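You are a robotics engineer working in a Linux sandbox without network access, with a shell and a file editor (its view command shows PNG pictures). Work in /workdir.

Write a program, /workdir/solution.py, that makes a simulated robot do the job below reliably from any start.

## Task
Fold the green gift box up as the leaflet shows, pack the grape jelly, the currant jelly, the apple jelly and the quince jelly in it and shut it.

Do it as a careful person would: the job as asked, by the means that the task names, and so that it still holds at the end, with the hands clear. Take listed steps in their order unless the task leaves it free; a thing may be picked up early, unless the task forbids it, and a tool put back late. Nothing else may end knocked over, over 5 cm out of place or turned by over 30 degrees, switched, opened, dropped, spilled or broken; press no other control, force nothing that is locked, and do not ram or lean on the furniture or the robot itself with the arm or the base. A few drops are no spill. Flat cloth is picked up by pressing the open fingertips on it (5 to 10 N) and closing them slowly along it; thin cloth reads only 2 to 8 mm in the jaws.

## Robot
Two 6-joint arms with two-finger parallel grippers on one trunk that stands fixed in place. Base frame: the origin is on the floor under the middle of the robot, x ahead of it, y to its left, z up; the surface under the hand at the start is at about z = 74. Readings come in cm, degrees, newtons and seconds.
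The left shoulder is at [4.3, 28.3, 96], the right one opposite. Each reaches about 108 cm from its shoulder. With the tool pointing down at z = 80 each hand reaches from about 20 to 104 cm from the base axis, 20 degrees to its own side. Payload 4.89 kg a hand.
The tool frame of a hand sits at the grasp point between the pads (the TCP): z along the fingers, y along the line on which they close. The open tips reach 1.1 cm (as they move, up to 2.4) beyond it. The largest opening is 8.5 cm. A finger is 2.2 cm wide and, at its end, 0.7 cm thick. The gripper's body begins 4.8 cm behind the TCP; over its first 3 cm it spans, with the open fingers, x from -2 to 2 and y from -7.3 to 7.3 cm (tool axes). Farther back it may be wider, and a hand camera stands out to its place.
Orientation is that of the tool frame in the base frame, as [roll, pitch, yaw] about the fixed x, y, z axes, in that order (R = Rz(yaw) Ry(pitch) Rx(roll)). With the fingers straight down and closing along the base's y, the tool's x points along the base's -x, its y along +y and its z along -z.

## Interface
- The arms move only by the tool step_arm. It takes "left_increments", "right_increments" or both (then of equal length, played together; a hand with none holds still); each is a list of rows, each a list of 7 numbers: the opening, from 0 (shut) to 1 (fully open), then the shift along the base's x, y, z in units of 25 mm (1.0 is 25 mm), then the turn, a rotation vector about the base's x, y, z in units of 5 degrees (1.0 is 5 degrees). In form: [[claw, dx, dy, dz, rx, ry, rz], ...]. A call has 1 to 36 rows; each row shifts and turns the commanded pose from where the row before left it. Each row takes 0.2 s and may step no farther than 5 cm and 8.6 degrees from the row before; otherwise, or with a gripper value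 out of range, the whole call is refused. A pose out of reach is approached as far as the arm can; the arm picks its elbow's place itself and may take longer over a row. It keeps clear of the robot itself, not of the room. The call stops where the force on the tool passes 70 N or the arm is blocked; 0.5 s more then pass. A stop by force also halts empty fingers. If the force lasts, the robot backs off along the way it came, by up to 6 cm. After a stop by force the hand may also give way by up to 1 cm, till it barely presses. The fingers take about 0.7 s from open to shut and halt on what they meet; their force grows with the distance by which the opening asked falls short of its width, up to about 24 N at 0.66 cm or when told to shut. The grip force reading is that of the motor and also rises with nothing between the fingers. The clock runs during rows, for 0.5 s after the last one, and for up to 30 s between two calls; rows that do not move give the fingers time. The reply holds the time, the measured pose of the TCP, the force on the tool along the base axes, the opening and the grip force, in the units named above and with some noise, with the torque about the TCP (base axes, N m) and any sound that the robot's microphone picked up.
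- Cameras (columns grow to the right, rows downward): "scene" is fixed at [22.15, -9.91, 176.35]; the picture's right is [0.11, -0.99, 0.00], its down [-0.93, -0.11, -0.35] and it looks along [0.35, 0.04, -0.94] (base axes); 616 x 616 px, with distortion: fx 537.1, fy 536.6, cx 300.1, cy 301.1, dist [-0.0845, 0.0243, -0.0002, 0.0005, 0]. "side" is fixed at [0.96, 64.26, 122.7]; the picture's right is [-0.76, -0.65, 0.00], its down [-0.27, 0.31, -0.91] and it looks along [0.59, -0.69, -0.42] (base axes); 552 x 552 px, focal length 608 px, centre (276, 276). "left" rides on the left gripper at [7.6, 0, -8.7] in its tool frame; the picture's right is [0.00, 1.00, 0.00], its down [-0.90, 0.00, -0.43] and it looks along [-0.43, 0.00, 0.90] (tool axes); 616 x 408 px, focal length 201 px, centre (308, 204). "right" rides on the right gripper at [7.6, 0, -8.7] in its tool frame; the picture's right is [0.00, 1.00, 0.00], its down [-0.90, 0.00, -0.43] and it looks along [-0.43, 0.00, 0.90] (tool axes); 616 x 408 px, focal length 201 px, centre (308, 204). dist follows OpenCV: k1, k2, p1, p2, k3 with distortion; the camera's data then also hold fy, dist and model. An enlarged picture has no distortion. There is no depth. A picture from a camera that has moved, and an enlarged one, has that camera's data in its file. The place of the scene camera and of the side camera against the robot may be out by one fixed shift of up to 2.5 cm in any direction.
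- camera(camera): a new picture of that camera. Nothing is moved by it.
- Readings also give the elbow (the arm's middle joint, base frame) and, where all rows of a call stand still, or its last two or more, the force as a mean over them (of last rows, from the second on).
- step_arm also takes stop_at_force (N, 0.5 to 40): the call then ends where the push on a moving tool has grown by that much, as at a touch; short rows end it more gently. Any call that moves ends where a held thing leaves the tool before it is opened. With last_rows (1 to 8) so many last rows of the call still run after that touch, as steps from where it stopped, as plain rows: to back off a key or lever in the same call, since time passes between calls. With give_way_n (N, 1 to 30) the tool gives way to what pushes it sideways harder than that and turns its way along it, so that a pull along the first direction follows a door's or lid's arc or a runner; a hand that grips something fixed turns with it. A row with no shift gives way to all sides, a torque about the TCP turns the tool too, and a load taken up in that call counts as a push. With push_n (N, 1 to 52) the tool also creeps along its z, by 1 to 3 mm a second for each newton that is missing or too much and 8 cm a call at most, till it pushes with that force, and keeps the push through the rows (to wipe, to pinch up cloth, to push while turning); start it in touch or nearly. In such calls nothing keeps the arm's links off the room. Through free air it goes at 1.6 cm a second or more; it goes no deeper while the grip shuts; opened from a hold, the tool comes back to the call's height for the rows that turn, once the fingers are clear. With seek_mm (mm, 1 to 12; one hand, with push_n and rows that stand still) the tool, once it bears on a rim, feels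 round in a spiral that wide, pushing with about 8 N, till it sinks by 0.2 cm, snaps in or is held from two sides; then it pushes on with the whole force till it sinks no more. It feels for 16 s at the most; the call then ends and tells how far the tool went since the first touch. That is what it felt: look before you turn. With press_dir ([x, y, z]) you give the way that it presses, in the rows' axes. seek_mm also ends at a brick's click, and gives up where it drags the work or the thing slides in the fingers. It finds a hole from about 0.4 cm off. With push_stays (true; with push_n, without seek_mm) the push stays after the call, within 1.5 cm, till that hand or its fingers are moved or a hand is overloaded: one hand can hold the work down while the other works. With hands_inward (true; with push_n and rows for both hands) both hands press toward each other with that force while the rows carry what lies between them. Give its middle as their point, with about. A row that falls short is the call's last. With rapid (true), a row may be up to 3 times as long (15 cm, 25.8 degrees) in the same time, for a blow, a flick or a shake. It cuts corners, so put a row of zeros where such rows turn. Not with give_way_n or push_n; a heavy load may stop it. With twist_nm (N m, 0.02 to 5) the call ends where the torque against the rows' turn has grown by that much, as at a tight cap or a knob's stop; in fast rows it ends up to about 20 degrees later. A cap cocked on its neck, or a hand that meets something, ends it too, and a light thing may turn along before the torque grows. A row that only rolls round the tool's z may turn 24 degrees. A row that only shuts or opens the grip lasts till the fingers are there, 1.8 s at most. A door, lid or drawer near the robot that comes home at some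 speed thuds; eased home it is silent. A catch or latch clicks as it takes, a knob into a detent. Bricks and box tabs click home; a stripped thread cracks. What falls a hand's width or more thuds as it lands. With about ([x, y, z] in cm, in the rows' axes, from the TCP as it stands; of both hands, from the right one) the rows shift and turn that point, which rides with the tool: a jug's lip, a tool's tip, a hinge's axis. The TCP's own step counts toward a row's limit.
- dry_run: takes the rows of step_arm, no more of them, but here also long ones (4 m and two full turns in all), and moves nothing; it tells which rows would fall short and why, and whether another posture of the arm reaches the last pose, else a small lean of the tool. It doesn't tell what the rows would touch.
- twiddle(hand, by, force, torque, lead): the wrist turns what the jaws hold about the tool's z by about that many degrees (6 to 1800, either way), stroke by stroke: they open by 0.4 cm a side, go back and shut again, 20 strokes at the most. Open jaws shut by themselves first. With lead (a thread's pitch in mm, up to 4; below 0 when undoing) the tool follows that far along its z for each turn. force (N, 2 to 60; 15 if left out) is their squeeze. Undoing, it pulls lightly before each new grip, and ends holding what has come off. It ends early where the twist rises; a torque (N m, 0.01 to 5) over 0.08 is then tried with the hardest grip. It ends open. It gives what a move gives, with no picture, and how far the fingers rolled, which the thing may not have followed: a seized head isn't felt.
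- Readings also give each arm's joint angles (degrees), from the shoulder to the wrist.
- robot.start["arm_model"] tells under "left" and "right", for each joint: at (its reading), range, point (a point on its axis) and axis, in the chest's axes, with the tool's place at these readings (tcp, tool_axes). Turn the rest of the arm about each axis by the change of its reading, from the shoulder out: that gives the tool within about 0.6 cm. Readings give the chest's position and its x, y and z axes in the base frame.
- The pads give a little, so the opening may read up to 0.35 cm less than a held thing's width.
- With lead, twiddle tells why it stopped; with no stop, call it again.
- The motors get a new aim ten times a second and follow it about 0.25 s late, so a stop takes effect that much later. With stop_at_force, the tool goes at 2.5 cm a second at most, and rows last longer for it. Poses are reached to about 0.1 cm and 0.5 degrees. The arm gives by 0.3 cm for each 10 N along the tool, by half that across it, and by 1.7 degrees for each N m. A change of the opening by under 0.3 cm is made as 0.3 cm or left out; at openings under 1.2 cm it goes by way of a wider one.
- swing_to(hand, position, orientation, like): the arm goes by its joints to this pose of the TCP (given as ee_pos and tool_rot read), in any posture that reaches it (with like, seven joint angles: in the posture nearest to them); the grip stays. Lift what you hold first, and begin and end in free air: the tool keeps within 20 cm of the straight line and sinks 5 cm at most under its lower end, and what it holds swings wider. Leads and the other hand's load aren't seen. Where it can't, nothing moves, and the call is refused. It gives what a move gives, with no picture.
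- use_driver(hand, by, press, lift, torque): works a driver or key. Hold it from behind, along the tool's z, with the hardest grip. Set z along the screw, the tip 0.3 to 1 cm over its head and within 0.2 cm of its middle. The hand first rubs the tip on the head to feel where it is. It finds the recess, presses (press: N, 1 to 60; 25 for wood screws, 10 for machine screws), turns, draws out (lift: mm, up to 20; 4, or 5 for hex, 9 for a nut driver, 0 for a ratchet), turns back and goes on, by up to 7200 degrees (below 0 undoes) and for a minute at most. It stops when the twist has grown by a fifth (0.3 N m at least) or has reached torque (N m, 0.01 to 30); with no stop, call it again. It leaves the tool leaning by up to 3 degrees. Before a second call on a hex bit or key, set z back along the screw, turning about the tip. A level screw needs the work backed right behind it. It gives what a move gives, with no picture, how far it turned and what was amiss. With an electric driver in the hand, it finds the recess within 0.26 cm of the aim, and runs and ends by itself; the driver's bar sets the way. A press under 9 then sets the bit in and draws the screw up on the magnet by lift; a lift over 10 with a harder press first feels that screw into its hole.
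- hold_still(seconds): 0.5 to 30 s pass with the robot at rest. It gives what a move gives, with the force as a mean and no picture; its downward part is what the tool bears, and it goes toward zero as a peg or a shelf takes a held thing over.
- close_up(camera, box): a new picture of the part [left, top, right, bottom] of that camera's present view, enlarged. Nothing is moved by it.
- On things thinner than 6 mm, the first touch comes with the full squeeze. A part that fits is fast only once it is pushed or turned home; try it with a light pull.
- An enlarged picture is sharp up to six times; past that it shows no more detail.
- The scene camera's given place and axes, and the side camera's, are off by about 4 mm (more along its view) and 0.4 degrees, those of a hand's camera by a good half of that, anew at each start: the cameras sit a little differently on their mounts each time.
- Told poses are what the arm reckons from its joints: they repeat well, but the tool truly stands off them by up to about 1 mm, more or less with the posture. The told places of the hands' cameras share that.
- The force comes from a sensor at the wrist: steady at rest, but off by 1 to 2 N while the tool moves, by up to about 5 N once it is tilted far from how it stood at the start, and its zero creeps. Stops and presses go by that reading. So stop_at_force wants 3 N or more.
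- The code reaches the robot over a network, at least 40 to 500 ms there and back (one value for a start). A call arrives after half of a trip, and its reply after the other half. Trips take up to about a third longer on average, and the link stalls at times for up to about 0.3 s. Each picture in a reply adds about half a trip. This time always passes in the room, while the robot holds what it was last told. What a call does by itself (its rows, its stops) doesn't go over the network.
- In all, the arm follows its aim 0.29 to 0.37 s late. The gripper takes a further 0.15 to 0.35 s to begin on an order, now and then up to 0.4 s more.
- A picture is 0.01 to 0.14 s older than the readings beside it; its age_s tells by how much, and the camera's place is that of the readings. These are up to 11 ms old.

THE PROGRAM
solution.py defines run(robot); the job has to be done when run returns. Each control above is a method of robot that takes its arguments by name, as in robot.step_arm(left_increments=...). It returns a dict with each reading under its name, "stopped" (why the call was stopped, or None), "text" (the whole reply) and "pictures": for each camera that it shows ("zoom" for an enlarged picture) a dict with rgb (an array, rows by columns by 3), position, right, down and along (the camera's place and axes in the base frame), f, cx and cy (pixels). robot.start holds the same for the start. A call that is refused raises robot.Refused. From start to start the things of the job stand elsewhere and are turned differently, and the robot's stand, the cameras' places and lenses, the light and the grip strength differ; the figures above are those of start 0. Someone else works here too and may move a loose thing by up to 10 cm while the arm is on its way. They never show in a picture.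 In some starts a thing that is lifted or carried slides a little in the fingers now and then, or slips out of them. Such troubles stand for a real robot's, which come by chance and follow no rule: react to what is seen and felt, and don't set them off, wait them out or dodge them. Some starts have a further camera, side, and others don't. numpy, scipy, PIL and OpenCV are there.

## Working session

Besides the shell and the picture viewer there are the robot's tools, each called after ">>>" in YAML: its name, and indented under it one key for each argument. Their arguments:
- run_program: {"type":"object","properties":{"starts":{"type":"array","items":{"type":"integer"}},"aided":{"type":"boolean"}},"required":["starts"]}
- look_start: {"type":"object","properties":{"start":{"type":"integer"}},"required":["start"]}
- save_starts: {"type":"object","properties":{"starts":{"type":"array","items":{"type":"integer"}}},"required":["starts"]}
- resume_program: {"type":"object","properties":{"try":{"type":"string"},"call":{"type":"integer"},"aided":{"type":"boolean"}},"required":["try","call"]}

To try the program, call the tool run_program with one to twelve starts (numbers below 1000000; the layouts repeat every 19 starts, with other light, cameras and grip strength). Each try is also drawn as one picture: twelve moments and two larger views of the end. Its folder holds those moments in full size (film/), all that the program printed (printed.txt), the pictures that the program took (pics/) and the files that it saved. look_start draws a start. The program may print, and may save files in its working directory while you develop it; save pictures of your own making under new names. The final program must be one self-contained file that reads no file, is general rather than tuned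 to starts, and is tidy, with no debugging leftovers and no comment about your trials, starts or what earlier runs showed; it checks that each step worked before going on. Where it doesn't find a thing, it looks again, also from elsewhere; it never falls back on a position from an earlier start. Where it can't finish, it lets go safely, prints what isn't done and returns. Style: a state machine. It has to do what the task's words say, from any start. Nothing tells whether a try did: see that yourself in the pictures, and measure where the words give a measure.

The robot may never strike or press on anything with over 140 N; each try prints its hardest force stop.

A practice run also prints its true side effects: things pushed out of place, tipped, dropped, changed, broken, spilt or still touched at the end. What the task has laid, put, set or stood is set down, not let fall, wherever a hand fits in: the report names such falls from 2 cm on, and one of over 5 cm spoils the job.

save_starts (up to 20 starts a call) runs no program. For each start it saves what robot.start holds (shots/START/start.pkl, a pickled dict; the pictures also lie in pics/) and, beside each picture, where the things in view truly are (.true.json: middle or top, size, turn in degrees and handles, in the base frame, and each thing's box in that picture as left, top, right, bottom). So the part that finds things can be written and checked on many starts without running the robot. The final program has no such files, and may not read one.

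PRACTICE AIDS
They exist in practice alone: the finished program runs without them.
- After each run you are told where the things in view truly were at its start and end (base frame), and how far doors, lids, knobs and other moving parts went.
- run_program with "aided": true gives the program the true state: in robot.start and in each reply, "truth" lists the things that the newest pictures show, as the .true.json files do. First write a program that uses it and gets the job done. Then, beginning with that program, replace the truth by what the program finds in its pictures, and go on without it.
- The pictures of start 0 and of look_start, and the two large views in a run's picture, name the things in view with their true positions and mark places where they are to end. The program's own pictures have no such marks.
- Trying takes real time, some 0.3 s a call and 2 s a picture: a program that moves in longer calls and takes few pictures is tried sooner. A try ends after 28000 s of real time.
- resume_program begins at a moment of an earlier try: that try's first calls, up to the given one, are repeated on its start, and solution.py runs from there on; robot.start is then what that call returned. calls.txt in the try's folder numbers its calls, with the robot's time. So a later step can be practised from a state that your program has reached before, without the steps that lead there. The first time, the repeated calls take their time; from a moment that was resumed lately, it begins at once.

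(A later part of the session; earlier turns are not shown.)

```bash
cd /workdir && ls && ls dev dev/src && wc -l dev/src/*.py && cat dev/mk.py && cat dev/sum.py && ls runs 2>/dev/null | tail -5; df -h . | tail -1
```

```text
all.png
dev
log.txt
pics
runs
shots
solution.py
start0
dev:
a.py
build.py
data.py
debug.py
e1.py
e10.py
e11.py
e12.py
e13.py
e14.py
e15.py
e16.py
e17.py
e18.py
e19.py
e2.py
e20.py
e21.py
e22.py
e3.py
e4.py
e5.py
e6.py
e7.py
e8.py
e9.py
ed.py
grid_show.py
kin.py
last.sh
lib.py
lib_aided.py
logs.sh
mk.py
mock.py
mock2.py
mosaic.py
o.png
obs.py
redo.py
sheet.py
src
sum.py
t1.py
t10.py
t11.py
t2.py
t3.py
t4.py
t5.py
t6.py
t7.py
t8.py
t9.py
tab.py
util.py
x1.py
x_drop.py
x_lay.py
x_pack.py

dev/src:
10_head.py
20_arms.py
30_box.py
40_vision.py
45_jars.py
47_fallen.py
50_table.py
55_plan.py
60_bench.py
70_folds.py
80_pack.py
90_job.py
   45 dev/src/10_head.py
  134 dev/src/20_arms.py
  118 dev/src/30_box.py
  210 dev/src/40_vision.py
   76 dev/src/45_jars.py
   89 dev/src/47_fallen.py
   87 dev/src/50_table.py
   60 dev/src/55_plan.py
  207 dev/src/60_bench.py
  303 dev/src/70_folds.py
  299 dev/src/80_pack.py
  203 dev/src/90_job.py
 1831 total
"""mk.py [stop=TEXT] [resume=RUN:CALL] [extra=FILE]: builds solution.py with the debug wrapper"""
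import sys,glob,pickle,zlib,base64,numpy as np
o=dict(a.split('=') for a in sys.argv[1:]); head=''
if 'stop' in o: head+=f"STOP_AT={o['stop']!r}\n"
if 'resume' in o:
    r,c=o['resume'].split(':'); st=pickle.load(open(glob.glob(f'/workdir/runs/{r}')[0]+'/saved.pkl','rb'))[int(c)]
    st['table']=dict(st['table'],distance=st['table']['distance'].astype(np.float16))
    head+=f"RESUME={base64.b64encode(zlib.compress(pickle.dumps(st)))!r}\n"; print(st['state'])
src='\n\n\n'.join(open(f).read().strip('\n') for f in sorted(glob.glob('/workdir/dev/src/*.py')))
open('/workdir/solution.py','w').write(src+'\n\n\n'+head+open('/workdir/dev/debug.py').read()+(open(o['extra']).read() if 'extra' in o else ''))
"""sum.py [run prefix]: anomalies in the debug logs"""
import sys,glob,re,os
p=sys.argv[1] if len(sys.argv)>1 else sorted(os.listdir('/workdir/runs'))[-1][:3]
for d in sorted(glob.glob(f'/workdir/runs/{p}*')):
    if not os.path.exists(d+'/log.txt'): print(d,'no log'); continue
    L=open(d+'/log.txt').read().split('\n'); n=int(d.split('start')[1]); out=[]; st=''; drags=[]; qmin=1; goal=None
    for l in L:
        if l.startswith('=='): st=re.sub(r'(== |fold |the |and )','',l.split(' call')[0]); continue
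        m=re.search(r'obs\d+ c\d+ \((.*?)\)L? q([\d.]+)(?: e\((.*?)\))?',l)
        if 'drag to' in l: goal=eval(l.split('to')[1]); k=0
        if m:
            q=float(m[2]); qmin=min(q,qmin); e=eval(m[3]) if m[3] else (0,0,0)
            if goal:
                k+=1
                if k==2: a=eval(m[1]); drags.append(f'{st[:7]}{goal}'.replace(' ','')+(f'!{a}' if max(abs(a[0]-goal[0]),abs(a[1]-goal[1]),abs(a[2]-goal[2])/2.5)>1 else '')); goal=None
            big=[x for x in re.findall(r'\w+=(-?\d+)/(-?\d+)(?!\d|\?)',l) if abs(int(x[0])-int(x[1]))>14]
            if q<.7 or max(abs(e[0]),abs(e[1]))>(.7 if 'blank' in st else .35) or abs(e[2])>1.5 or big: out.append(f'{st}:{l}')
        elif l.startswith('PRINT') and 'folded, packed' not in l: out.append(l[6:])
        elif ('   !' in l and 'left the tool' not in l) or 'righting' in l or 'nudging' in l or 'moved' in l or ('heard' in l and 'click' not in l) or 'rror' in l or 'None' in l: out.append(f'{st}:{l}')
        elif 'lifted' in l and abs(float(l.split('F [')[1].split()[0]))+abs(float(l.split('F [')[1].split()[1]))<1.5: out.append(f'{st}:{l}')
    tabs=sum('press c' in l for l in L)
    print(f'#{n} L{n%19}',L[-2][4:],f'qmin {qmin} tabs {tabs}','OK' if any('folded, packed' in l for l in L) else 'NOT DONE',' '.join(drags))
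    for l in out[:int(sys.argv[2]) if len(sys.argv)>2 else 8]: print('    '+re.sub(' +',' ',l)[:150])
038_start88
039_start79
039_start80
039_start84
039_start88
/dev/vda        252G  1.9G   80G   3% /
```

```bash
cd /workdir && cat dev/src/80_pack.py dev/src/90_job.py
```

```text
# -------------------------------------------------------------------------------------- packing

SLOTS = [(x, y) for y in (-1.9, 3.5) for x in (-3.4, 3.4)]  # clear of the flap and the wings
GRASP_HEIGHT, CARRY_HEIGHT = 3.2, 10.0  # of the TCP above the table
OPEN, SNUG, CLOSED, RELEASED = 0.85, 0.68, 0.3, 0.6
CAMERA_HEADINGS = range(90, 271, 15)

# Balls (place in the tool frame, radius) that cover the open fingers, the knuckles, the wrist and the camera.
HAND_PARTS = [(vec(0, -4.2, 1.5), 1.5), (vec(0, 4.2, 1.5), 1.5), (vec(0, -5.6, -6), 2.3), (vec(0, 5.6, -6), 2.3),
              (vec(0, 0, -11), 3.8), (vec(0, 0, -20), 4.5), (vec(0, 0, -27), 6.0), (vec(7.8, 0, -9.3), 2.6)]
Load = namedtuple("Load", "name hand trail")  # the trail of poses begins where the jar was taken


def level_distance(points, things):
    """How far each point is from the nearest of these things, heights apart."""
    return np.linalg.norm((points[:, None] - things)[..., :2], axis=-1).min(1, initial=99.0)


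class Packer(Folder):
    """Finds the jars and carries them into the box."""

    def __init__(self, robot):
        super().__init__(robot)
        self.mistaken = []  # sightings that a closer look did not bear out
        self.upset = set()  # jars that have fallen from the fingers and are yet to be set down properly
        self.load = None
        self.packed = {}  # name: place in the box frame

    def note_jars(self, sightings):
        """Keeps the best sighting of each jar."""
        for jar in sorted(sightings, key=lambda jar: jar.score):
            mistaken = any(jar.name == name and np.linalg.norm(jar.place - place) < 3 for name, place in self.mistaken)
            if not mistaken and spare_reach(self.nearer_hand(jar.place), jar.place + 27 * UP) > -8:
                self.jars[jar.name] = jar.place

    def search_jar(self, name):
        """Looks over the whole table again, from further stations if need be."""
        views, middle = [], vec(*TABLE_MIDDLE, self.box["z"])
        for station in (*SURVEY_STATIONS, *FURTHER_STATIONS):
            views += self.overlook([station])[0]
            if len(views) > 2:
                self.note_jars([jar for jar in find_jars(views, middle, 55.0, 0.25) if jar.name == name]
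                               + [jar for jar in find_patches(views, middle, 55.0, name)
                                  if self.table.room(jar.place, []) > -1 and self.table.from_edge(jar.place) > -1])
            if name in self.jars:
                return
        self.mistaken = []
        raise Setback(f"the {name} jelly is not to be seen")

    def other_jars(self, name):
        places = {**self.jars, **{other: self.box.to_base(spot) for other, spot in self.packed.items()}}
        return [place for other, place in places.items() if other != name]

    def in_box(self, place):
        x, y, _ = self.box.from_base(place)
        return abs(x) < 7.5 and abs(y) < 6.5

    def in_slot(self, place):
        """Whether a jar at this place is in the box and clear of where the flap and the wings will go."""
        x, y, _ = self.box.from_base(place)
        return abs(x) < 5.2 and -3.2 < y < 4.9

    def room_at(self, spots, name):
        """How far these spots are from the box's raised panels, the other jars, other things and the table's edge."""
        rims = self.box.to_base(self.box.rims())
        walls = level_distance(spots, rims[rims[:, 2] - self.box["z"] > 1.0])
        return np.min([walls, self.table.room(spots, self.other_jars(name)), self.table.from_edge(spots) + 4], 0)

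    def crowding(self, pose, name, rims):
        """By how much the hand in this pose lacks room beside the box's rims, the other jars and other things."""
        lack = 0.0
        for offset, radius in HAND_PARTS:
            part = pose.place + pose.axes @ offset
            low = part[2] - radius - self.box["z"]
            room = self.table.room(part, self.other_jars(name) if low < JAR_HEIGHT else []) + max(0.0, 0.25 * low)
            taller = rims[rims[:, 2] - self.box["z"] > max(low - 0.5, 1.0)]
            room = min([float(room), *np.linalg.norm((taller - part)[:, :2], axis=1)])
            lack += max(0.0, radius + 1.5 - room) ** 2
        return lack

    @staticmethod
    def overreach(hand, *poses):
        return 10 * max(0.0, 1.5 - min(reach_margin(hand, pose) for pose in poses))

    def choose_grasp(self, name, headings=CAMERA_HEADINGS):
        """The hand and the pose that take this jar with most room and can bring it to its slot."""
        place, rims = self.jars[name], self.box.to_base(self.box.rims())
        options, grip = [], SNUG if self.in_box(place) else OPEN
        for hand in HANDS:
            for lean in (0, 10, 20, 30):
                grasps = [Pose(place + GRASP_HEIGHT * UP, pointing_down(heading) @ turn((0, 1, 0), -lean), grip)
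                          for heading in headings]
                common = self.choose_way(name, hand, grasps[0])[0] + 0.03 * lean + (hand != self.nearer_hand(place))
                options += [(common + self.overreach(hand, self.raised(grasp, 10.0)) + self.crowding(grasp, name, rims)
                             + 0.002 * abs(camera_turn(grasp.axes)), hand, grasp) for grasp in grasps]
        return min(options, key=lambda option: option[0])[1:]

    def choose_way(self, name, hand, grasp):
        """The cost and the poses of the best way that carries a jar low, round the standing lid, to its slot."""
        lean = turn((0, 1, 0), -np.degrees(np.arcsin(np.hypot(*grasp.axes[:2, 2]))))
        x, y, _ = self.box.from_base(grasp.place)
        slot, rims = self.free_slot(name), self.box.to_base(self.box.rims())

        def over(x, y, camera=0.0):
            return Pose(self.box.to_base((x, y, CARRY_HEIGHT)), self.tool(camera) @ lean, CLOSED)

        def cost(way):
            beside_edge = self.table.from_edge(np.array([pose.place for pose in way])).min()
            length = np.linalg.norm(np.diff([pose.place for pose in (grasp, *way)], axis=0), axis=1).sum()
            return (self.overreach(hand, *way) + max(0.0, 6 - beside_edge) + 0.03 * length
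                    + sum(self.crowding(pose, name, rims[:0]) for pose in way[:-1])
                    + 0.3 * self.crowding(self.over_floor(way[-1]), name, rims))

        lanes = [[over(slot[0], y)] if y < -10 else []]
        if y > 7:
            lanes = [[over(side, y), over(side, 7)] if x * side > 0 or y > 29 else
                     [over(x, 29), over(side, 29), over(side, 7)] for side in (-12.5, 12.5)]
        ways = [[*lane, over(*slot, camera)] for lane in lanes for camera in (-90, 90)]
        return min(((cost(way), way) for way in ways), key=lambda option: option[0])

    def over_floor(self, pose):
        """This pose at the height at which the held jar stands on the box's floor."""
        return pose._replace(place=vec(*pose.place[:2], self.box["z"] + CARD + GRASP_HEIGHT))

    def free_slot(self, name):
        start = self.box.from_base(self.jars[name])

        def merit(slot):
            room = [np.linalg.norm(place - self.box.to_base((*slot, 0))) for place in self.other_jars(name)]
            return 100 * min([5.0, *room]) - abs(slot[1] - start[1]) - 0.01 * slot[0]

        return max(SLOTS, key=merit)

    # ---- taking and carrying

    def sight_jar(self, hand, name):
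        """Looks for the jar round its last place through the camera of the hand above it."""
        return find_posture(self.shoot([hand])[0], self.jars[name], name, name in self.upset)

    def come_over(self, hand, grasp, *places):
        """Brings the hand above this grasp, and the other one away from it, from the box and from these places."""
        above, other = self.raised(grasp, 8.0), other_hand(hand)
        via = Pose(vec(min(grasp.place[0], self.box["x"] + 6), *above.place[1:]), pointing_down(180), grasp.grip)
        self.arms.travel({hand: self.route(hand, above, via),
                          other: self.route(other, self.stand_aside(other, grasp.place, self.box.origin, *places))})

    def approach_jar(self, name):
        """Brings a hand above the jar, following it if it has been moved.  Returns hand, grasp and the cap's way."""
        for _ in range(6):
            if name not in self.jars:
                self.search_jar(name)
            place = self.jars[name]
            hand, grasp = self.choose_grasp(name)
            self.come_over(hand, grasp)
            seen = self.sight_jar(hand, name)
            if seen is None:
                self.mistaken.append((name, self.jars.pop(name)))
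                continue
            self.jars[name] = seen.place
            if np.linalg.norm(seen.place - place) < 1.2:
                return hand, grasp._replace(place=seen.place + GRASP_HEIGHT * UP), seen.cap
        raise Setback(f"the {name} jelly could not be found again")

    def holds_jar(self, hand):
        return abs(self.arms.width(hand) - 2 * JAR_RADIUS) < 0.6

    def take_jar(self, name, hand, grasp, lift, *way):
        """Grips the jar, lifts it by this much and carries it through these poses."""
        if self.arms.move(hand, grasp, touch=8.0):
            self.nudge(name, hand)
            raise Setback(f"the fingers found no room beside the {name} jelly")
        self.arms.stay(hand, 1.4, CLOSED)
        require(self.holds_jar(hand), f"the fingers missed the {name} jelly")
        self.load, self.arms.loaded = Load(name, hand, [grasp]), True
        for pose in (self.shifted(grasp, lift * UP), *way):
            self.load.trail.append(pose._replace(grip=CLOSED))
            self.arms.move(hand, self.load.trail[-1], shift=2.5)
            require(self.holds_jar(hand), f"the {name} jelly slipped out of the fingers")

    def nudge(self, name, hand):
        """Draws a jar a little away from what hems it in, with the fingertips pressed on its top."""
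        self.shift(hand, 6.0 * UP)
        seen = self.sight_jar(hand, name)
        if seen is None or np.linalg.norm(seen.place - self.jars[name]) > 1.0:
            return
        ways = np.array([(*cos_sin(angle), 0) for angle in range(0, 360, 15)])
        way = ways[sum(self.room_at(seen.place + length * ways, name) for length in (1.0, 2.5)).argmax()]
        top = self.box.from_base(seen.place - 0.4 * way) + (JAR_HEIGHT + CARD / 2) * UP
        self.arms.move(hand, *[self.at(top + 3.0 * UP, self.tool())] * 5)
        self.land(hand, top, self.tool())
        self.shift(hand, 2.5 * way @ self.box.axes, shift=0.4)
        self.shift(hand, 4.0 * UP, shift=1.0)

    def unload(self):
        """Notes that the carried jar is now below the hand."""
        self.jars[self.load.name] = vec(*self.arms.pose(self.load.hand).place[:2], self.box["z"])
        self.load, self.arms.loaded = None, False

    def set_down(self, hand, pose):
        """Lowers the held jar till it stands, at about this pose, and lets go of it."""
        pose = pose._replace(grip=CLOSED)
        if not self.arms.move(hand, self.shifted(pose, 0.8 * UP), touch=4.0):
            self.arms.move(hand, self.shifted(pose, -1.2 * UP), touch=4.0, shift=0.4)
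        require(self.holds_jar(hand), "the jar slipped out of the fingers")
        require(self.arms.pose(hand).place[2] < pose.place[2] + 2.2, "the jar came down on something")
        self.unload()
        self.arms.stay(hand, 1.2, RELEASED)
        self.shift(hand, 7.0 * UP, shift=1.5)

    def put_back(self):
        """Carries the held jar back along its trail and stands it where it was."""
        _, hand, (grasp, *trail) = self.load
        here = self.arms.pose(hand)
        above = here._replace(place=vec(*here.place[:2], self.box["z"] + CARRY_HEIGHT))
        self.arms.move(hand, within_reach(hand, above), *reversed(trail[:-1]), trail[0], shift=2.5)
        self.set_down(hand, grasp)

    def pack_jar(self, name):
        hand, grasp, cap = self.approach_jar(name)
        for _ in range(3):
            if cap[2] > 0.5:
                break
            self.right_jar(name, cap)
            hand, grasp, cap = self.approach_jar(name)
        require(cap[2] > 0.5, f"the {name} jelly does not stand upright")
        if name in self.upset or not self.in_slot(self.jars[name]):
            self.carry_in(name, hand, grasp)
            seen = self.sight_jar(hand, name)
            require(seen and seen.cap[2] > 0.5 and self.in_slot(seen.place), f"the {name} jelly is not in its place")
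            self.jars[name] = seen.place
        self.packed[name] = self.box.from_base(self.jars[name])

    def carry_in(self, name, hand, grasp):
        way = self.choose_way(name, hand, grasp)[1]
        self.take_jar(name, hand, grasp, CARRY_HEIGHT - GRASP_HEIGHT, *way)
        self.observe()
        goal = way[-1]._replace(place=self.box.to_base((*self.free_slot(name), CARRY_HEIGHT)))
        require(np.linalg.norm(goal.place - way[-1].place) < 4.0, "the box has been moved")
        self.arms.move(hand, goal, shift=2.5)
        self.set_down(hand, self.over_floor(goal))
        self.upset.discard(name)
        self.arms.stay(hand, 1.0, OPEN)

    def count_jars(self):
        """Looks into the box from above and notes which jars stand in it properly."""
        front, lid = self.hands
        self.go({front: within_reach(front, self.at((0, 3, 12.0), self.tool(-90), 1.0)),
                 lid: self.stand_aside(lid, self.box.origin)})
        self.observe()
        sightings = find_jars([self.views[HANDS.index(front)]], self.box.origin + CARD * UP, 13.0, 0.1)
        self.note_jars([jar for jar in sightings if self.in_box(jar.place)])
        self.packed = {jar.name: self.box.from_base(jar.place) for jar in sightings[::-1]
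                       if self.in_slot(jar.place) and jar.name not in self.upset}

    # ---- righting a fallen jar

    @staticmethod
    def astride(place, heading, lean):
        """The pose that straddles the middle of the jar at this place, the wrist leaning toward the camera's side."""
        axes = pointing_down(heading) @ turn((0, 1, 0), -lean)
        return Pose(place + JAR_RADIUS * UP - (GRASP_HEIGHT - JAR_RADIUS) * axes[:, 2], axes, OPEN)

    def tipping(self, place, cap_heading):
        """The poses in which the hand takes a lying jar and sets it down so that it stands."""
        if abs(wrap(cap_heading - 180)) <= 90:
            return [self.astride(place, cap_heading, lean) for lean in (30, -60)]
        return [self.astride(place, cap_heading + 180, lean) for lean in (-60, 30)]

    def free_spot(self, name, hand):
        """A place on the table near the jar, with room to turn it over and a way there that passes the lid."""
        start, rims = self.jars[name], self.box.to_base(self.box.rims())
        spots = np.array([spot for spot in table_grid(start, 30.0, 2.0).reshape(-1, 3) if not self.in_box(spot)])
        tall = rims[rims[:, 2] - start[2] > CARRY_HEIGHT - JAR_HEIGHT]
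        passage = np.min([level_distance(start + part * (spots - start), tall) for part in np.linspace(0.1, 1, 10)], 0)
        merit = (np.minimum(self.room_at(spots, name), 10) + 2 * np.minimum(passage, 8)
                 + np.minimum(spare_reach(hand, spots + 27 * UP), 12) - 0.05 * np.linalg.norm(spots - start, axis=1))
        return spots[merit.argmax()]

    def right_jar(self, name, cap):
        """Lays a fallen jar on a free spot and turns it by a right angle there, its cap toward the top."""
        cap_heading = np.degrees(np.arctan2(cap[1], cap[0]))
        hand, grasp = self.choose_grasp(name, 90 + cap_heading % 90 + vec(0, 90))
        spot, rims = self.free_spot(name, hand), self.box.to_base(self.box.rims())

        def plan(swing):
            poses = [grasp._replace(place=spot + GRASP_HEIGHT * UP, axes=turn(UP, swing) @ grasp.axes),
                     *self.tipping(spot, cap_heading + swing)]
            return (self.overreach(hand, *poses) + sum(self.crowding(pose, name, rims) for pose in poses)
                    + abs(poses[-1].axes[0, 2]) + abs(poses[-2].axes[0, 2])
                    + 0.002 * abs(swing) + 100 * (abs(camera_turn(grasp.axes) + swing) > 95), poses)

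        laid, lying, standing = min(map(plan, range(-165, 166, 15)), key=lambda option: option[0])[1]
        self.come_over(hand, grasp, *(pose.place - 20 * pose.axes[:, 2] for pose in (lying, standing)))
        lift = CARRY_HEIGHT - GRASP_HEIGHT
        self.take_jar(name, hand, grasp, lift, self.shifted(laid, lift * UP))
        self.set_down(hand, laid)
        self.arms.move(hand, self.shifted(between(laid, lying, 0.5), 8 * UP), self.shifted(lying, 6 * UP))
        self.take_jar(name, hand, lying, 2.0, self.shifted(standing, 2.0 * UP))
        self.set_down(hand, standing)
# ------------------------------------------------------------------------------ state machine

JELLIES = ("grape", "currant", "apple", "quince")


class Job(Packer):
    """Each state does one step and checks it, and may name the state to go on with instead of the next one.

    After a setback the job frees its hands, finds the box again and tries the step once more.
    """

    ATTEMPTS = 6

    def __init__(self, robot):
        super().__init__(robot)
        self.attempts = Counter()
        self.state = "find the blank"
        self.changing = []  # the panels that the present step may have moved
        self.states = {
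            "find the blank": self.survey,
            "fold the near side": lambda: self.side(NEAR, [NEAR_SIDE_NEEDS, FAR_SIDE_NEEDS, EAR_NEEDS, FRONT_NEEDS]),
            "fold the far side": lambda: self.side(FAR, [FAR_SIDE_NEEDS, EAR_NEEDS, FRONT_NEEDS]),
            "fold the front ears": lambda: self.ears(-1, "front"),
            "fold the back ears": lambda: self.ears(1, "back"),
            "fold and lock the front wall": self.front_wall,
            "fold the back wall": self.back_wall,
            "fold the flap and the wings": self.lid_panels,
            "stand the box on its floor": self.stand_level,
            **{f"pack the {name} jelly": (lambda name=name: self.pack(name)) for name in JELLIES},
            "check the contents": self.contents,
            "shut the lid": self.shut,
        }

    def work(self):
        order, troubled = [*self.states, None], False
        while self.state and self.attempts[self.state] < self.ATTEMPTS:
            try:
                if troubled:
                    self.recover()
                troubled = False
                self.state = self.states[self.state]() or order[order.index(self.state) + 1]
            except (Setback, self.robot.Refused) as trouble:
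                print(f"{self.state}: {trouble}")
                self.attempts[self.state] += 1
                troubled = True
        try:
            self.let_go()
            self.withdraw()
        except (Setback, self.robot.Refused) as trouble:
            print(f"withdrawing: {trouble}")
        left = order[order.index(self.state):-1]
        print("Not done: " + ", ".join(left) if left else "The box is folded, packed and shut.")

    @property
    def effort(self):
        """Grows with each failed attempt at the present step."""
        return min(self.attempts[self.state], 3)

    # ---- recovery

    def let_go(self):
        """Puts a carried jar back where it stood and draws both hands back from the box."""
        self.arms.holding.clear()
        self.arms.loaded = False
        if self.load and self.holds_jar(self.load.hand):
            self.put_back()
        elif self.load:
            self.upset.add(self.load.name)
            self.unload()
        for hand in HANDS:
            pose = self.arms.pose(hand)
            if self.arms.width(hand) > pose.grip * FULL_OPENING + 0.12:
                pose = pose._replace(grip=min(1.0, pose.grip + 0.45))
                self.arms.move(hand, *[pose] * 5)
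            if pose.place[2] < self.box["z"] + 15:
                backed = pose._replace(place=pose.place - 3.0 * pose.axes[:, 2])
                self.arms.move(hand, within_reach(hand, backed), shift=1.0)

    def recover(self):
        self.let_go()
        if self.table:
            self.views = self.overlook(SURVEY_STATIONS[:1])[0]
            self.accept(locate_box(self.box, self.views, self.changing, 25.0))
            self.look({name: self.box[name] for name in self.changing})

    def withdraw(self):
        self.go({hand: self.stand_aside(hand, self.box.origin) for hand in HANDS})

    # ---- states

    def survey(self):
        """Finds the blank, the jars and the table's edges, and sets the hands' cameras right on the blank."""
        pairs = self.overlook(SURVEY_STATIONS)
        self.views, place = sum(pairs, []), {"x": 3.0, "y": 3.0, "heading": 5.0}
        self.accept(fit_box(search_box(UNSEEN_BLANK, self.views, 30.0, range(0, 360, 5)), self.views, place))

        hand = self.nearer_hand(self.box.origin)
        self.hover({hand: (0, 0)}, self.box.origin)
        self.arms.move(hand, self.at((0, 0, 3.0), self.tool()))
        touched = self.arms.move(hand, self.at((0, 0, -2.0), self.tool()), touch=4.0, shift=0.4)
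        require(touched, "the table is not to be felt")
        self.box = self.box.changed({"z": self.arms.tip(hand)[2] - CARD})
        self.look()
        pairs.append(self.views)
        require(all(locate_box(self.box, pair, []).apart(self.box) < 1.5 for pair in pairs), "the blank has been moved")

        views = sum(pairs, [])
        self.box = fit_box(self.box, views, place, self.mounts, reaches=(5, 3, 3, 3))
        self.note_jars(find_jars(views, vec(*TABLE_MIDDLE, self.box["z"]), 55.0, 0.25))
        self.table = Table(views, self.box, list(self.jars.values()))

    def check(self, least):
        """Makes sure that these panels have stayed up at these angles at least."""
        for name, angle in least.items():
            require(self.box[name] >= angle, f"the {name} stands at only {self.box[name]:.0f} degrees")

    def side(self, sign, needs):
        name, ears = SIDE_NAME[sign] + " side", [f"{SIDE_NAME[sign]} {end} ear" for end in ("front", "back")]
        self.changing = [name, *ears]
        self.make_room(needs)
        self.fold_side(sign, self.effort)
        self.look({name: 94.0, **dict.fromkeys(ears, -38.0)})
        self.check({name: 83.0})

    def ears(self, end, end_name):
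        names = {sign: f"{SIDE_NAME[sign]} {end_name} ear" for sign in (FAR, NEAR)}
        self.changing = list(names.values())
        self.make_room([EAR_NEEDS, FRONT_NEEDS])
        self.fold_ears(end, [sign for sign in names if self.box[names[sign]] < 70] or list(names))
        self.box = self.box.changed({"near side": 88.0, "far side": 88.0})
        self.look(dict.fromkeys(self.changing, 90.0), **({"front": (-12, -16)} if end < 0 else {"lid": (-12, 16)}))
        self.check(dict.fromkeys(self.changing, 60.0))

    def front_wall(self):
        self.changing = ["front wall", "wall top", "inner wall"]
        self.make_room([FRONT_NEEDS, LID_NEEDS])
        if self.box["front wall"] < 25:
            self.raise_front()
            self.look({"front wall": 42.0})
            self.check({"front wall": 25.0})
        self.lock_front()
        self.box = self.box.changed({"wall top": 86.0, "inner wall": 94.0, "near side": 90.0, "far side": 90.0})
        self.look({"front wall": 90.0})
        self.check({"front wall": 80.0})

    def back_wall(self):
        self.changing = ["back wall"]
        self.make_room([LID_NEEDS, PACK_NEEDS])
        if self.box["back wall"] < 20:
            self.raise_back()
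        self.look({"back wall": 35.0})
        self.check({"back wall": 20.0})

    def lid_panels(self):
        least = {"flap": 35.0, "far wing": 86.0, "near wing": 86.0}
        self.changing = ["back wall", *least]
        if self.box.resting_on == "floor":
            self.make_room([LID_NEEDS, PACK_NEEDS])
        self.press_lid_flat()
        if self.box["flap"] < least["flap"]:
            self.fold_flap(self.effort)
            self.box = self.box.changed({"flap": 54.0})
        for sign in (FAR, NEAR):
            name = SIDE_NAME[sign] + " wing"
            if self.box[name] < least[name]:
                self.fold_wing(sign, self.effort)
                self.box = self.box.changed({name: 94.0})
        self.release_lid()
        self.look({name: self.box[name] for name in self.changing}, front=(0, 0), lid=(0, 34))
        self.check(least)

    def stand_level(self):
        self.changing = ["back wall"]
        if self.box.resting_on == "lid":
            self.level_tray()
            self.look({"back wall": self.box["back wall"]})
        require(self.box.resting_on == "floor", "the box still rests on its lid")
        if not self.packed:
            self.make_room([PACK_NEEDS])

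    def pack(self, name):
        if self.box.resting_on == "lid":
            return "stand the box on its floor"
        if name not in self.packed:
            self.pack_jar(name)
        return None

    def contents(self):
        self.count_jars()
        for name in JELLIES:
            if name not in self.packed:
                self.pack_jar(name)

    def shut(self):
        self.changing = ["back wall", "lid"]
        self.shut_lid()
        self.box = self.box.changed({"flap": 87.0})
        self.look({"back wall": 88.0, "lid": 92.0})
        self.check({"back wall": 82.0, "lid": 82.0})


def run(robot):
    Job(robot).work()
```

```bash
cd /workdir && python dev/mk.py && python -c "import ast;ast.parse(open('solution.py').read())" && cat dev/debug.py && cat dev/build.py
```

```text
# ======== dev only
import builtins, pickle, traceback, time, zlib, base64
np.set_printoptions(precision=2, suppress=True, linewidth=200)
STOP_AT = globals().get('STOP_AT'); RESUME = globals().get('RESUME')
def log(*a):
    with open('log.txt', 'a') as f: builtins.print(*a, file=f)
def print(*a): log('PRINT', *a); builtins.print(*[str(x)[:150] for x in a])
class Spy:
    def __init__(s, r):
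        s.r, s.Refused, s.start, s.n, s.T, s.seen, s.t, s.pics = r, r.Refused, r.start, 0, {}, {}, 0, []; s.job = namedtuple('J', 'load')(None); s.note(r.start)
    def note(s, r):
        for t in r.get('truth') or []:
            o = s.T.get(t['name'])
            if o and 'centre' in t and not t['name'].startswith('green gift box ') and np.linalg.norm(np.subtract(o['centre'], t['centre'])) > 1.5 and 'jelly' in t['name'] and not getattr(s, 'job').load: log('   moved', s.n, t['name'], o['centre'], t['centre'], t.get('tilt'))
            s.T[t['name']] = t; s.seen[t['name']] = s.n
        s.t = r.get('time', s.t)
    def __getattr__(s, k):
        def call(**kw):
            r = getattr(s.r, k)(**kw); s.n += 1; s.note(r)
            if k == 'camera': s.pics.append((kw['camera'], s.n))
            st = r.get('stopped')
            if st and 'as was asked' not in st: log('   !', s.n, st[:110])
            if r.get('heard'): log('   heard', s.n, r['heard'])
            return r
        return call
class Stop(Exception): pass
def true_state(spy, box):
    T = spy.T; b = T.get('green gift box'); out = {}
    if not b: return out
    h = wrap(b['yaw'] + 90); out = dict(x=b['centre'][0], y=b['centre'][1], heading=h)
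    right = 'near' if np.cos(np.radians(b['yaw'])) < 0 else 'far'; left = 'far' if right == 'near' else 'near'
    for k, t in T.items():
        if k.startswith('green gift box ') and 'now' in t:
            n = k[15:].replace('right', right).replace('left', left).replace('lid wing', 'wing').replace('lid flap', 'flap')
            out[n] = t['now']; out['age ' + n] = spy.n - spy.seen[k]
    if b.get('tilt', 0) > 5 and 'green gift box lid' in T:
        c, s = cos_sin(h); out['x'], out['y'] = vec(*T['green gift box lid']['centre'][:2]) - 19.42 * vec(c, s)
    return out
def short(n): return ''.join(w[0] for w in n.split()) if ' ' in n else n
class Debug(Job):
    def __init__(s, robot):
        super().__init__(robot); s.obs = []; s.saved = {}; s.t0 = time.time()
        for k, f in list(s.states.items()): s.states[k] = s.wrapped(k, f)
        if RESUME:
            st = pickle.loads(zlib.decompress(base64.b64decode(RESUME)))
            s.box = Box(st['box'], st.get('on', 'floor')); s.mounts = st['mounts']; s.jars = st['jars']; s.table = Table.__new__(Table); s.table.__dict__ = st['table']
            for h in HANDS: s.arms.aim[h] = s.arms.aim[h]._replace(grip=st['grip'][h])
            for k in list(s.states):
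                if k == st['state']: break
                del s.states[k]
            s.state = st['state']; s.packed = st.get('packed', {})
            s.views = s.shoot()
    def wrapped(s, k, f):
        def g():
            log(f'== {k} call {s.robot.n} t={s.robot.t} real {time.time()-s.t0:.0f}')
            if s.table:
                s.saved[s.robot.n] = dict(state=k, box=dict(s.box.state), on=s.box.resting_on, packed=dict(s.packed), mounts=dict(s.mounts), jars=dict(s.jars), table=s.table.__dict__, grip={h: s.arms.aim[h].grip for h in HANDS})
                pickle.dump(s.saved, open('saved.pkl', 'wb'))
            if STOP_AT and STOP_AT in k: raise Stop()
            return f()
        return g
    def record(s, **kw):
        s.obs.append(dict(pics=s.robot.pics[-2:], allpics=list(s.robot.pics), mounts=dict(s.mounts), T=dict(s.robot.T), state=s.state, **kw)); pickle.dump(s.obs, open('obs.pkl', 'wb'))
    def observe(s, expected=None):
        before = s.box.changed(expected or {}); s.ctx = (before, list(expected or ())); super().observe(expected)
    def accept(s, b):
        before, expected = getattr(s, 'ctx', None) or (s.box, s.changing); s.ctx = None; t = 0
        T = true_state(s.robot, b)
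        s.record(before=dict(before.state), on=b.resting_on, doubtful=expected, after=dict(b.state), true=T)
        txt = f"  obs{len(s.obs)-1} c{s.robot.n} ({b['x']:.1f},{b['y']:.1f},{b['heading']:.0f}){'L' * (b.resting_on == 'lid')} q{fit_quality(b, s.views):.2f}"
        if T: txt += f" e({b['x']-T['x']:.2f},{b['y']-T['y']:.2f},{wrap(b['heading']-T['heading']):.1f})"
        for n in PANELS:
            off = n in T and abs(b[n] - T[n]) > 12 and T['age ' + n] < 3
            if n in (expected or ()) or off: txt += f" {short(n)}={b[n]:.0f}" + (f"/{T[n]:.0f}{'?' if T['age '+n] > 2 else ''}" if n in T else '')
        log(txt); super().accept(b)
    def sight_jar(s, hand, name):
        place = s.jars[name]; r = super().sight_jar(hand, name); t = s.robot.T.get(name + ' jelly')
        s.record(jar=name, place=place, seen=r and tuple(r))
        log(f'  sight{len(s.obs)-1} c{s.robot.n}', hand, name, r and f'{r.place[:2].round(1)} cap {r.cap.round(1) + 0} s{r.score:.2f}', t and (t['centre'], t.get('tilt'))); return r
    def nudge(s, name, hand): log('  nudging', name); super().nudge(name, hand)
    def right_jar(s, name, cap): log('  righting', name, cap); super().right_jar(name, cap)
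    def survey(s):
        super().survey(); s.record(survey=True)
        log('  z', round(s.box['z'], 2), 'edges', [(round(float(s.table.centre @ o + d), 1), o[:2]) for o, d in s.table.edges],
            {k[0]: (p[:2].round(1).tolist(), k + ' jelly' in s.robot.T and round(float(np.linalg.norm(p[:2] - s.robot.T[k + ' jelly']['centre'][:2])), 1)) for k, p in s.jars.items()})
    def drag(s, goal): log(f"  drag to ({goal['x']:.1f},{goal['y']:.1f},{goal['heading']:.0f})"); super().drag(goal)
    def show(s, tag, h): log(f'    {tag} c{s.robot.n} tip', s.tip(h), 'F', s.force(h).round(1), 'Fo', s.force(other_hand(h)).round(1), 'w', s.arms.width(h))
    def lift_panel(s, hand, *a): super().lift_panel(hand, *a); s.show('lifted', hand)
    def pinch(s, hand, *a):
        try: super().pinch(hand, *a)
        finally: s.show('pinch', hand)
    def seat_tabs(s, hand, d):
        s.tabs = hand; super().seat_tabs(hand, d); s.tabs = None
    def shift(s, hand, by, **k):
        r = super().shift(hand, by, **k)
        if getattr(s, 'tabs', 0) and by[1]: s.show('tabs', hand)
        return r
    def set_down(s, hand, pose):
        name = s.load.name; t = s.robot.T.get(name + ' jelly'); p = s.arms.pose(hand).place
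        if t and s.robot.n - s.robot.seen[name + ' jelly'] < 4:
            d = vec(*t['centre']) - p
            if np.linalg.norm(d - vec(0, 0, -1.2)) > 0.45 or t.get('tilt', 0) > 3: log('   moved in hand', name, d, t.get('tilt'), s.arms.width(hand))
        super().set_down(hand, pose)
    def count_jars(s): super().count_jars(); log('  packed', {k[0]: v[:2].round(1).tolist() for k, v in s.packed.items()})
    def press(s, hand, f):
        super().press(hand, f)
        if f == 22: s.show('press', hand)
def run(robot):
    j = Debug(Spy(robot)); j.robot.job = j
    try: j.work()
    except Stop: pass
    except Exception: log(traceback.format_exc()[-900:]); builtins.print('ERR')
    log(f'end call {j.robot.n} t={j.robot.t} real {time.time()-j.t0:.0f}')
"""build.py [extra files]: concatenates dev/src/*.py (+ extras) into solution.py"""
import sys,glob
fs=sorted(glob.glob('/workdir/dev/src/*.py'))+sys.argv[1:]
open('/workdir/solution.py','w').write('\n\n\n'.join(open(f).read().strip('\n') for f in fs)+'\n')
```

```bash
cd /workdir && cat dev/src/10_head.py dev/src/20_arms.py dev/src/30_box.py
```

```text
"""Fold the green gift box as its leaflet shows, pack four jellies in it and shut it.

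Lengths are in cm, angles in degrees, forces in N.  Points of the box are given in the box frame:
its origin is on the table under the middle of the box's floor, y runs toward the lid, x toward
the robot (mirrored where need be, the blank being symmetric) and z up.
"""
from collections import Counter, namedtuple

import cv2
import numpy as np
from scipy import ndimage
from scipy.spatial.transform import Rotation

HANDS = ("left", "right")
UP = np.array([0.0, 0.0, 1.0])
Pose = namedtuple("Pose", "place axes grip")


class Setback(Exception):
    """A step did not work out; the job looks again and goes on from what it sees."""


def other_hand(hand):
    return HANDS[1 - HANDS.index(hand)]


def vec(*values):
    return np.array(values, float)


def cos_sin(angle):
    return np.cos(np.radians(angle)), np.sin(np.radians(angle))


def turn(axis, angle):
    axis = np.asarray(axis, float)
    return Rotation.from_rotvec(axis / np.linalg.norm(axis) * np.radians(angle)).as_matrix()


def turn_between(start, end):
    return Rotation.from_matrix(end @ start.T).as_rotvec(degrees=True)


def wrap(angle):
    return (angle + 180.0) % 360.0 - 180.0
# ---------------------------------------------------------------------------------------- arms

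FULL_OPENING = 8.53
SHOULDERS = {"left": vec(6, 42, 96), "right": vec(6, -42, 96)}  # the centres of the wrists' reach
ROW_SHIFT, ROW_TURN, ROWS_PER_CALL, ROW_TIME = 4.9, 8.5, 36, 0.2


def finger_reach(grip):
    """How far the fingertips stand out beyond the TCP at this opening."""
    shut = 1.0 - grip
    return np.sqrt(5.715 ** 2 - (3.76 - 4.25 * shut) ** 2) - 3.2 - 0.09 * shut


def pointing_down(camera_side):
    """Tool axes with the fingers down and the camera toward this heading."""
    return turn(UP, camera_side) @ np.diag([1.0, -1.0, -1.0])


def spare_reach(hand, wrist):
    """How much farther from its shoulder this hand's wrist could go."""
    return 92.0 - np.linalg.norm(wrist - SHOULDERS[hand], axis=-1)


def reach_margin(hand, pose):
    """The same for a pose of the tool.  A leaning tool shortens the arm's last link."""
    return spare_reach(hand, pose.place - 24.2 * pose.axes[:, 2]) - 10.0 * (1 + pose.axes[2, 2])


def within_reach(hand, pose):
    """The pose, drawn in toward the shoulder if it lies beyond the arm's reach."""
    inward = (SHOULDERS[hand] - pose.place) * (1, 1, 0)
    for _ in range(40):
        if reach_margin(hand, pose) < 0.5:
            pose = pose._replace(place=pose.place + 0.5 * inward / np.linalg.norm(inward))
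    return pose


def between(start, end, part):
    swing = Rotation.from_rotvec(turn_between(start.axes, end.axes) * part, degrees=True)
    return Pose(start.place + (end.place - start.place) * part, swing.as_matrix() @ start.axes, end.grip)


def rows_needed(start, end, shift, swing):
    return max(1, int(np.ceil(np.linalg.norm(end.place - start.place) / shift - 1e-6)),
               int(np.ceil(np.linalg.norm(turn_between(start.axes, end.axes)) / swing - 1e-6)))


class Arms:
    """Plays paths of tool poses and keeps the readings."""

    def __init__(self, robot):
        self.robot = robot
        self.reading = dict(robot.start)
        self.aim = {hand: self.pose(hand, min(1.0, self.width(hand) / FULL_OPENING)) for hand in HANDS}
        self.holding = set()  # hands that keep pressing while the other one moves
        self.loaded = False  # whether a hand carries something that it must not lose
        self.heard = ""

    def pose(self, hand, grip=None):
        axes = Rotation.from_euler("xyz", self.reading[hand + "_tool_rot"], degrees=True).as_matrix()
        return Pose(vec(*self.reading[hand + "_ee_pos"]), axes, self.aim[hand].grip if grip is None else grip)

    def width(self, hand):
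        return float(self.reading[hand + "_width"])

    def force(self, hand):
        return vec(*self.reading[hand + "_ft_force"])

    def tip(self, hand):
        pose = self.pose(hand)
        return pose.place + pose.axes[:, 2] * finger_reach(np.clip(self.width(hand) / FULL_OPENING, 0, 1))

    def play(self, paths, shift=3.0, swing=7.0, touch=None):
        """Moves the hands through their poses together.  Tells whether the touch (N) ended the move."""
        count = len(next(iter(paths.values())))
        resting = {hand: [self.aim[hand]] * count for hand in self.holding if hand not in paths}
        way = self._subdivide({**paths, **resting}, shift, swing)
        options = {"stop_at_force": touch} if touch else {}
        while way:
            rows, done = self._rows(way)
            reply = self.robot.step_arm(**{hand + "_increments": rows[hand] for hand in rows}, **options)
            self.reading.update(reply)
            self.heard += str(reply.get("heard") or "")
            stop = reply["stopped"] or ("out of reach" if "out of reach" in reply["text"] else None)
            for hand in HANDS:
                if stop or hand not in rows:
                    self.aim[hand] = self.pose(hand)
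            if stop and "left the tool" in stop and not self.loaded:
                done = max(0, int(stop.split()[3]) - 1)
            elif stop and "as was asked" in stop:
                return True
            elif stop:
                raise Setback("the move was stopped: " + stop)
            way = way[done:]
        return False

    def _subdivide(self, paths, shift, swing):
        way, last = [], {hand: self.aim[hand] for hand in paths}
        for poses in zip(*paths.values()):
            goal = dict(zip(paths, poses))
            count = max(rows_needed(last[hand], goal[hand], shift, swing) for hand in paths)
            way += [{hand: between(last[hand], goal[hand], (k + 1) / count) for hand in paths} for k in range(count)]
            last = goal
        return way

    def _rows(self, way):
        rows, done = {hand: [] for hand in way[0]}, 0
        for goal in way:
            count = max(rows_needed(self.aim[hand], goal[hand], ROW_SHIFT + 0.05, ROW_TURN + 0.05) for hand in goal)
            if max(map(len, rows.values())) + count > ROWS_PER_CALL:
                break
            for hand, pose in goal.items():
                shift = (pose.place - self.aim[hand].place) / 2.5
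                swing = turn_between(self.aim[hand].axes, pose.axes) / 5.0
                rows[hand] += [[float(pose.grip), *(shift / count).tolist(), *(swing / count).tolist()]] * count
                self.aim[hand] = pose
            done += 1
        return rows, done

    def move(self, hand, *poses, **options):
        return self.play({hand: poses}, **options)

    def travel(self, paths):
        """A quick move through free air; shorter paths wait at their ends."""
        self.holding -= set(paths)
        count = max(map(len, paths.values())) + 2
        self.play({hand: [*path, *[path[-1]] * (count - len(path))] for hand, path in paths.items()},
                  ROW_SHIFT, ROW_TURN)
        for hand in paths:
            self.aim[hand] = self.pose(hand)

    def stay(self, hand, seconds, grip=None):
        pose = self.aim[hand] if grip is None else self.aim[hand]._replace(grip=grip)
        self.move(hand, *[pose] * int(round(seconds / ROW_TIME)))
# ----------------------------------------------------------------------------------- box model

CARD = 0.27
NEAR, FAR = 1, -1
SIDE_NAME = {NEAR: "near", FAR: "far"}

# A panel is hinged to its parent along the line that lies `hinge` cm from the middle of the flat
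# blank in the direction `out`; it reaches `length` cm beyond that line.
Panel = namedtuple("Panel", "parent out hinge length outline")


def blank_panels():
    def both_halves(*half):
        return [*half, *[(-x, y) for x, y in reversed(half)]]

    front, back = (0, -1), (0, 1)
    panels = {
        "floor": Panel(None, back, 0, 0, both_halves((8.65, -7.41), (8.65, 7.4))),
        "front wall": Panel("floor", front, 7.41, 5.09, both_halves((8.85, -12.5), (8.85, -7.41))),
        "wall top": Panel("front wall", front, 12.5, 0.69, both_halves((8.35, -13.19), (8.35, -12.5))),
        "inner wall": Panel("wall top", front, 13.19, 5.0, both_halves((8.15, -18.12), (8.35, -13.19))),
        "back wall": Panel("floor", back, 7.4, 5.13, both_halves((8.65, 7.4), (8.65, 12.53))),
        "lid": Panel("back wall", back, 12.53, 13.79, both_halves((8.3, 12.53), (8.3, 26.32))),
        "flap": Panel("lid", back, 26.32, 4.38, both_halves((7.65, 26.32), (6.6, 30.72))),
    }
    ear = [(9.0, 7.06), (13.6, 7.06), (13.6, 11.0), (12.6, 13.0), (9.0, 13.0)]
    wing = [(8.22, 13.05), (9.7, 13.7), (11.1, 15.35), (12.55, 17.9), (12.55, 24.15), (8.22, 25.75)]
    tab = [(3.1, -18.1), (6.4, -18.1), (6.4, -18.42), (3.1, -18.42)]
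    for sign, name in SIDE_NAME.items():
        side = [(sign * x, y) for x, y in ((8.65, -7.2), (13.78, -7.2), (13.78, 7.2), (8.65, 7.2))]
        panels[name + " side"] = Panel("floor", (sign, 0), 8.65, 5.13, side)
        panels[name + " wing"] = Panel("lid", (sign, 0), 8.22, 4.33, [(sign * x, y) for x, y in wing])
        panels[name + " tab"] = Panel("inner wall", front, 18.1, 0.3, [(sign * x, y) for x, y in tab])
        for end, out in (("front", front), ("back", back)):
            outline = [(sign * x, out[1] * y) for x, y in ear]
            panels[f"{name} {end} ear"] = Panel(name + " side", out, 7.06, 5.94, outline)
    return panels


PANELS = blank_panels()
SLABS = {name: np.array([(x, y, z) for z in (0, CARD) for x, y in panel.outline]) for name, panel in PANELS.items()}
SLAB_ENDS = np.cumsum([len(slab) for slab in SLABS.values()])


def folding(panel, angle):
    """The 4 x 4 transform that folds a panel up about its crease."""
    (x, y), (c, s) = panel.out, cos_sin(angle)
    rotation = np.array([[y * y + c * x * x, (c - 1) * x * y, -s * x],
                         [(c - 1) * x * y, x * x + c * y * y, -s * y],
                         [s * x, s * y, c]])
    pivot = vec(x * panel.hinge, y * panel.hinge, CARD / 2)
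    transform = np.eye(4)
    transform[:3, :3], transform[:3, 3] = rotation, pivot - rotation @ pivot
    return transform


class Box:
    """Where the box lies ("x", "y", "z", "heading" of its y axis) and how far each panel is folded."""

    def __init__(self, state, resting_on="floor"):
        self.state = {**dict.fromkeys(PANELS, 0.0), **state}
        self.resting_on = resting_on

    def __getitem__(self, name):
        return self.state[name]

    def changed(self, changes):
        return Box({**self.state, **changes}, self.resting_on)

    @property
    def origin(self):
        return vec(self["x"], self["y"], self["z"])

    @property
    def axes(self):
        c, s = cos_sin(self["heading"])
        mirror = -1.0 if s > 0 else 1.0
        return np.array([[mirror * s, c, 0], [-mirror * c, s, 0], [0, 0, 1]])

    @property
    def lid_lies_flat(self):
        """Whether the back wall is still uncreased, so that both the floor and the lid are on the table."""
        return self["back wall"] < 15

    def apart(self, other):
        """By how much the two places differ, a turn counting with its effect on the floor's corners."""
        return np.linalg.norm(self.origin - other.origin) + 0.2 * abs(wrap(self["heading"] - other["heading"]))

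    def to_base(self, points):
        return self.origin + np.asarray(points, float) @ self.axes.T

    def from_base(self, points):
        return (np.asarray(points, float) - self.origin) @ self.axes

    def transforms(self):
        chain = {None: np.eye(4)}
        for name, panel in PANELS.items():
            chain[name] = chain[panel.parent] @ folding(panel, self[name])
        level = np.linalg.inv(chain[self.resting_on])
        return {name: level @ chain[name] for name in PANELS}

    def point(self, name, x, y):
        """Where this point of the flat blank's underside is now, in the box frame."""
        return (self.transforms()[name] @ vec(x, y, 0, 1))[:3]

    def corners(self):
        """The corners of all panels in the base frame, one slab after the other."""
        moved = [SLABS[name] @ t[:3, :3].T + t[:3, 3] for name, t in self.transforms().items()]
        return self.to_base(np.vstack(moved))

    def rims(self):
        """Points along the edges of all panels, in the box frame."""
        points = []
        for name, panel in PANELS.items():
            corners = [self.point(name, *corner) for corner in panel.outline]
            for start, end in zip(corners, np.roll(corners, -1, 0)):
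                points += list(np.linspace(start, end, int(np.linalg.norm(end - start) / 2.5) + 1, endpoint=False))
        return np.array(points)
```

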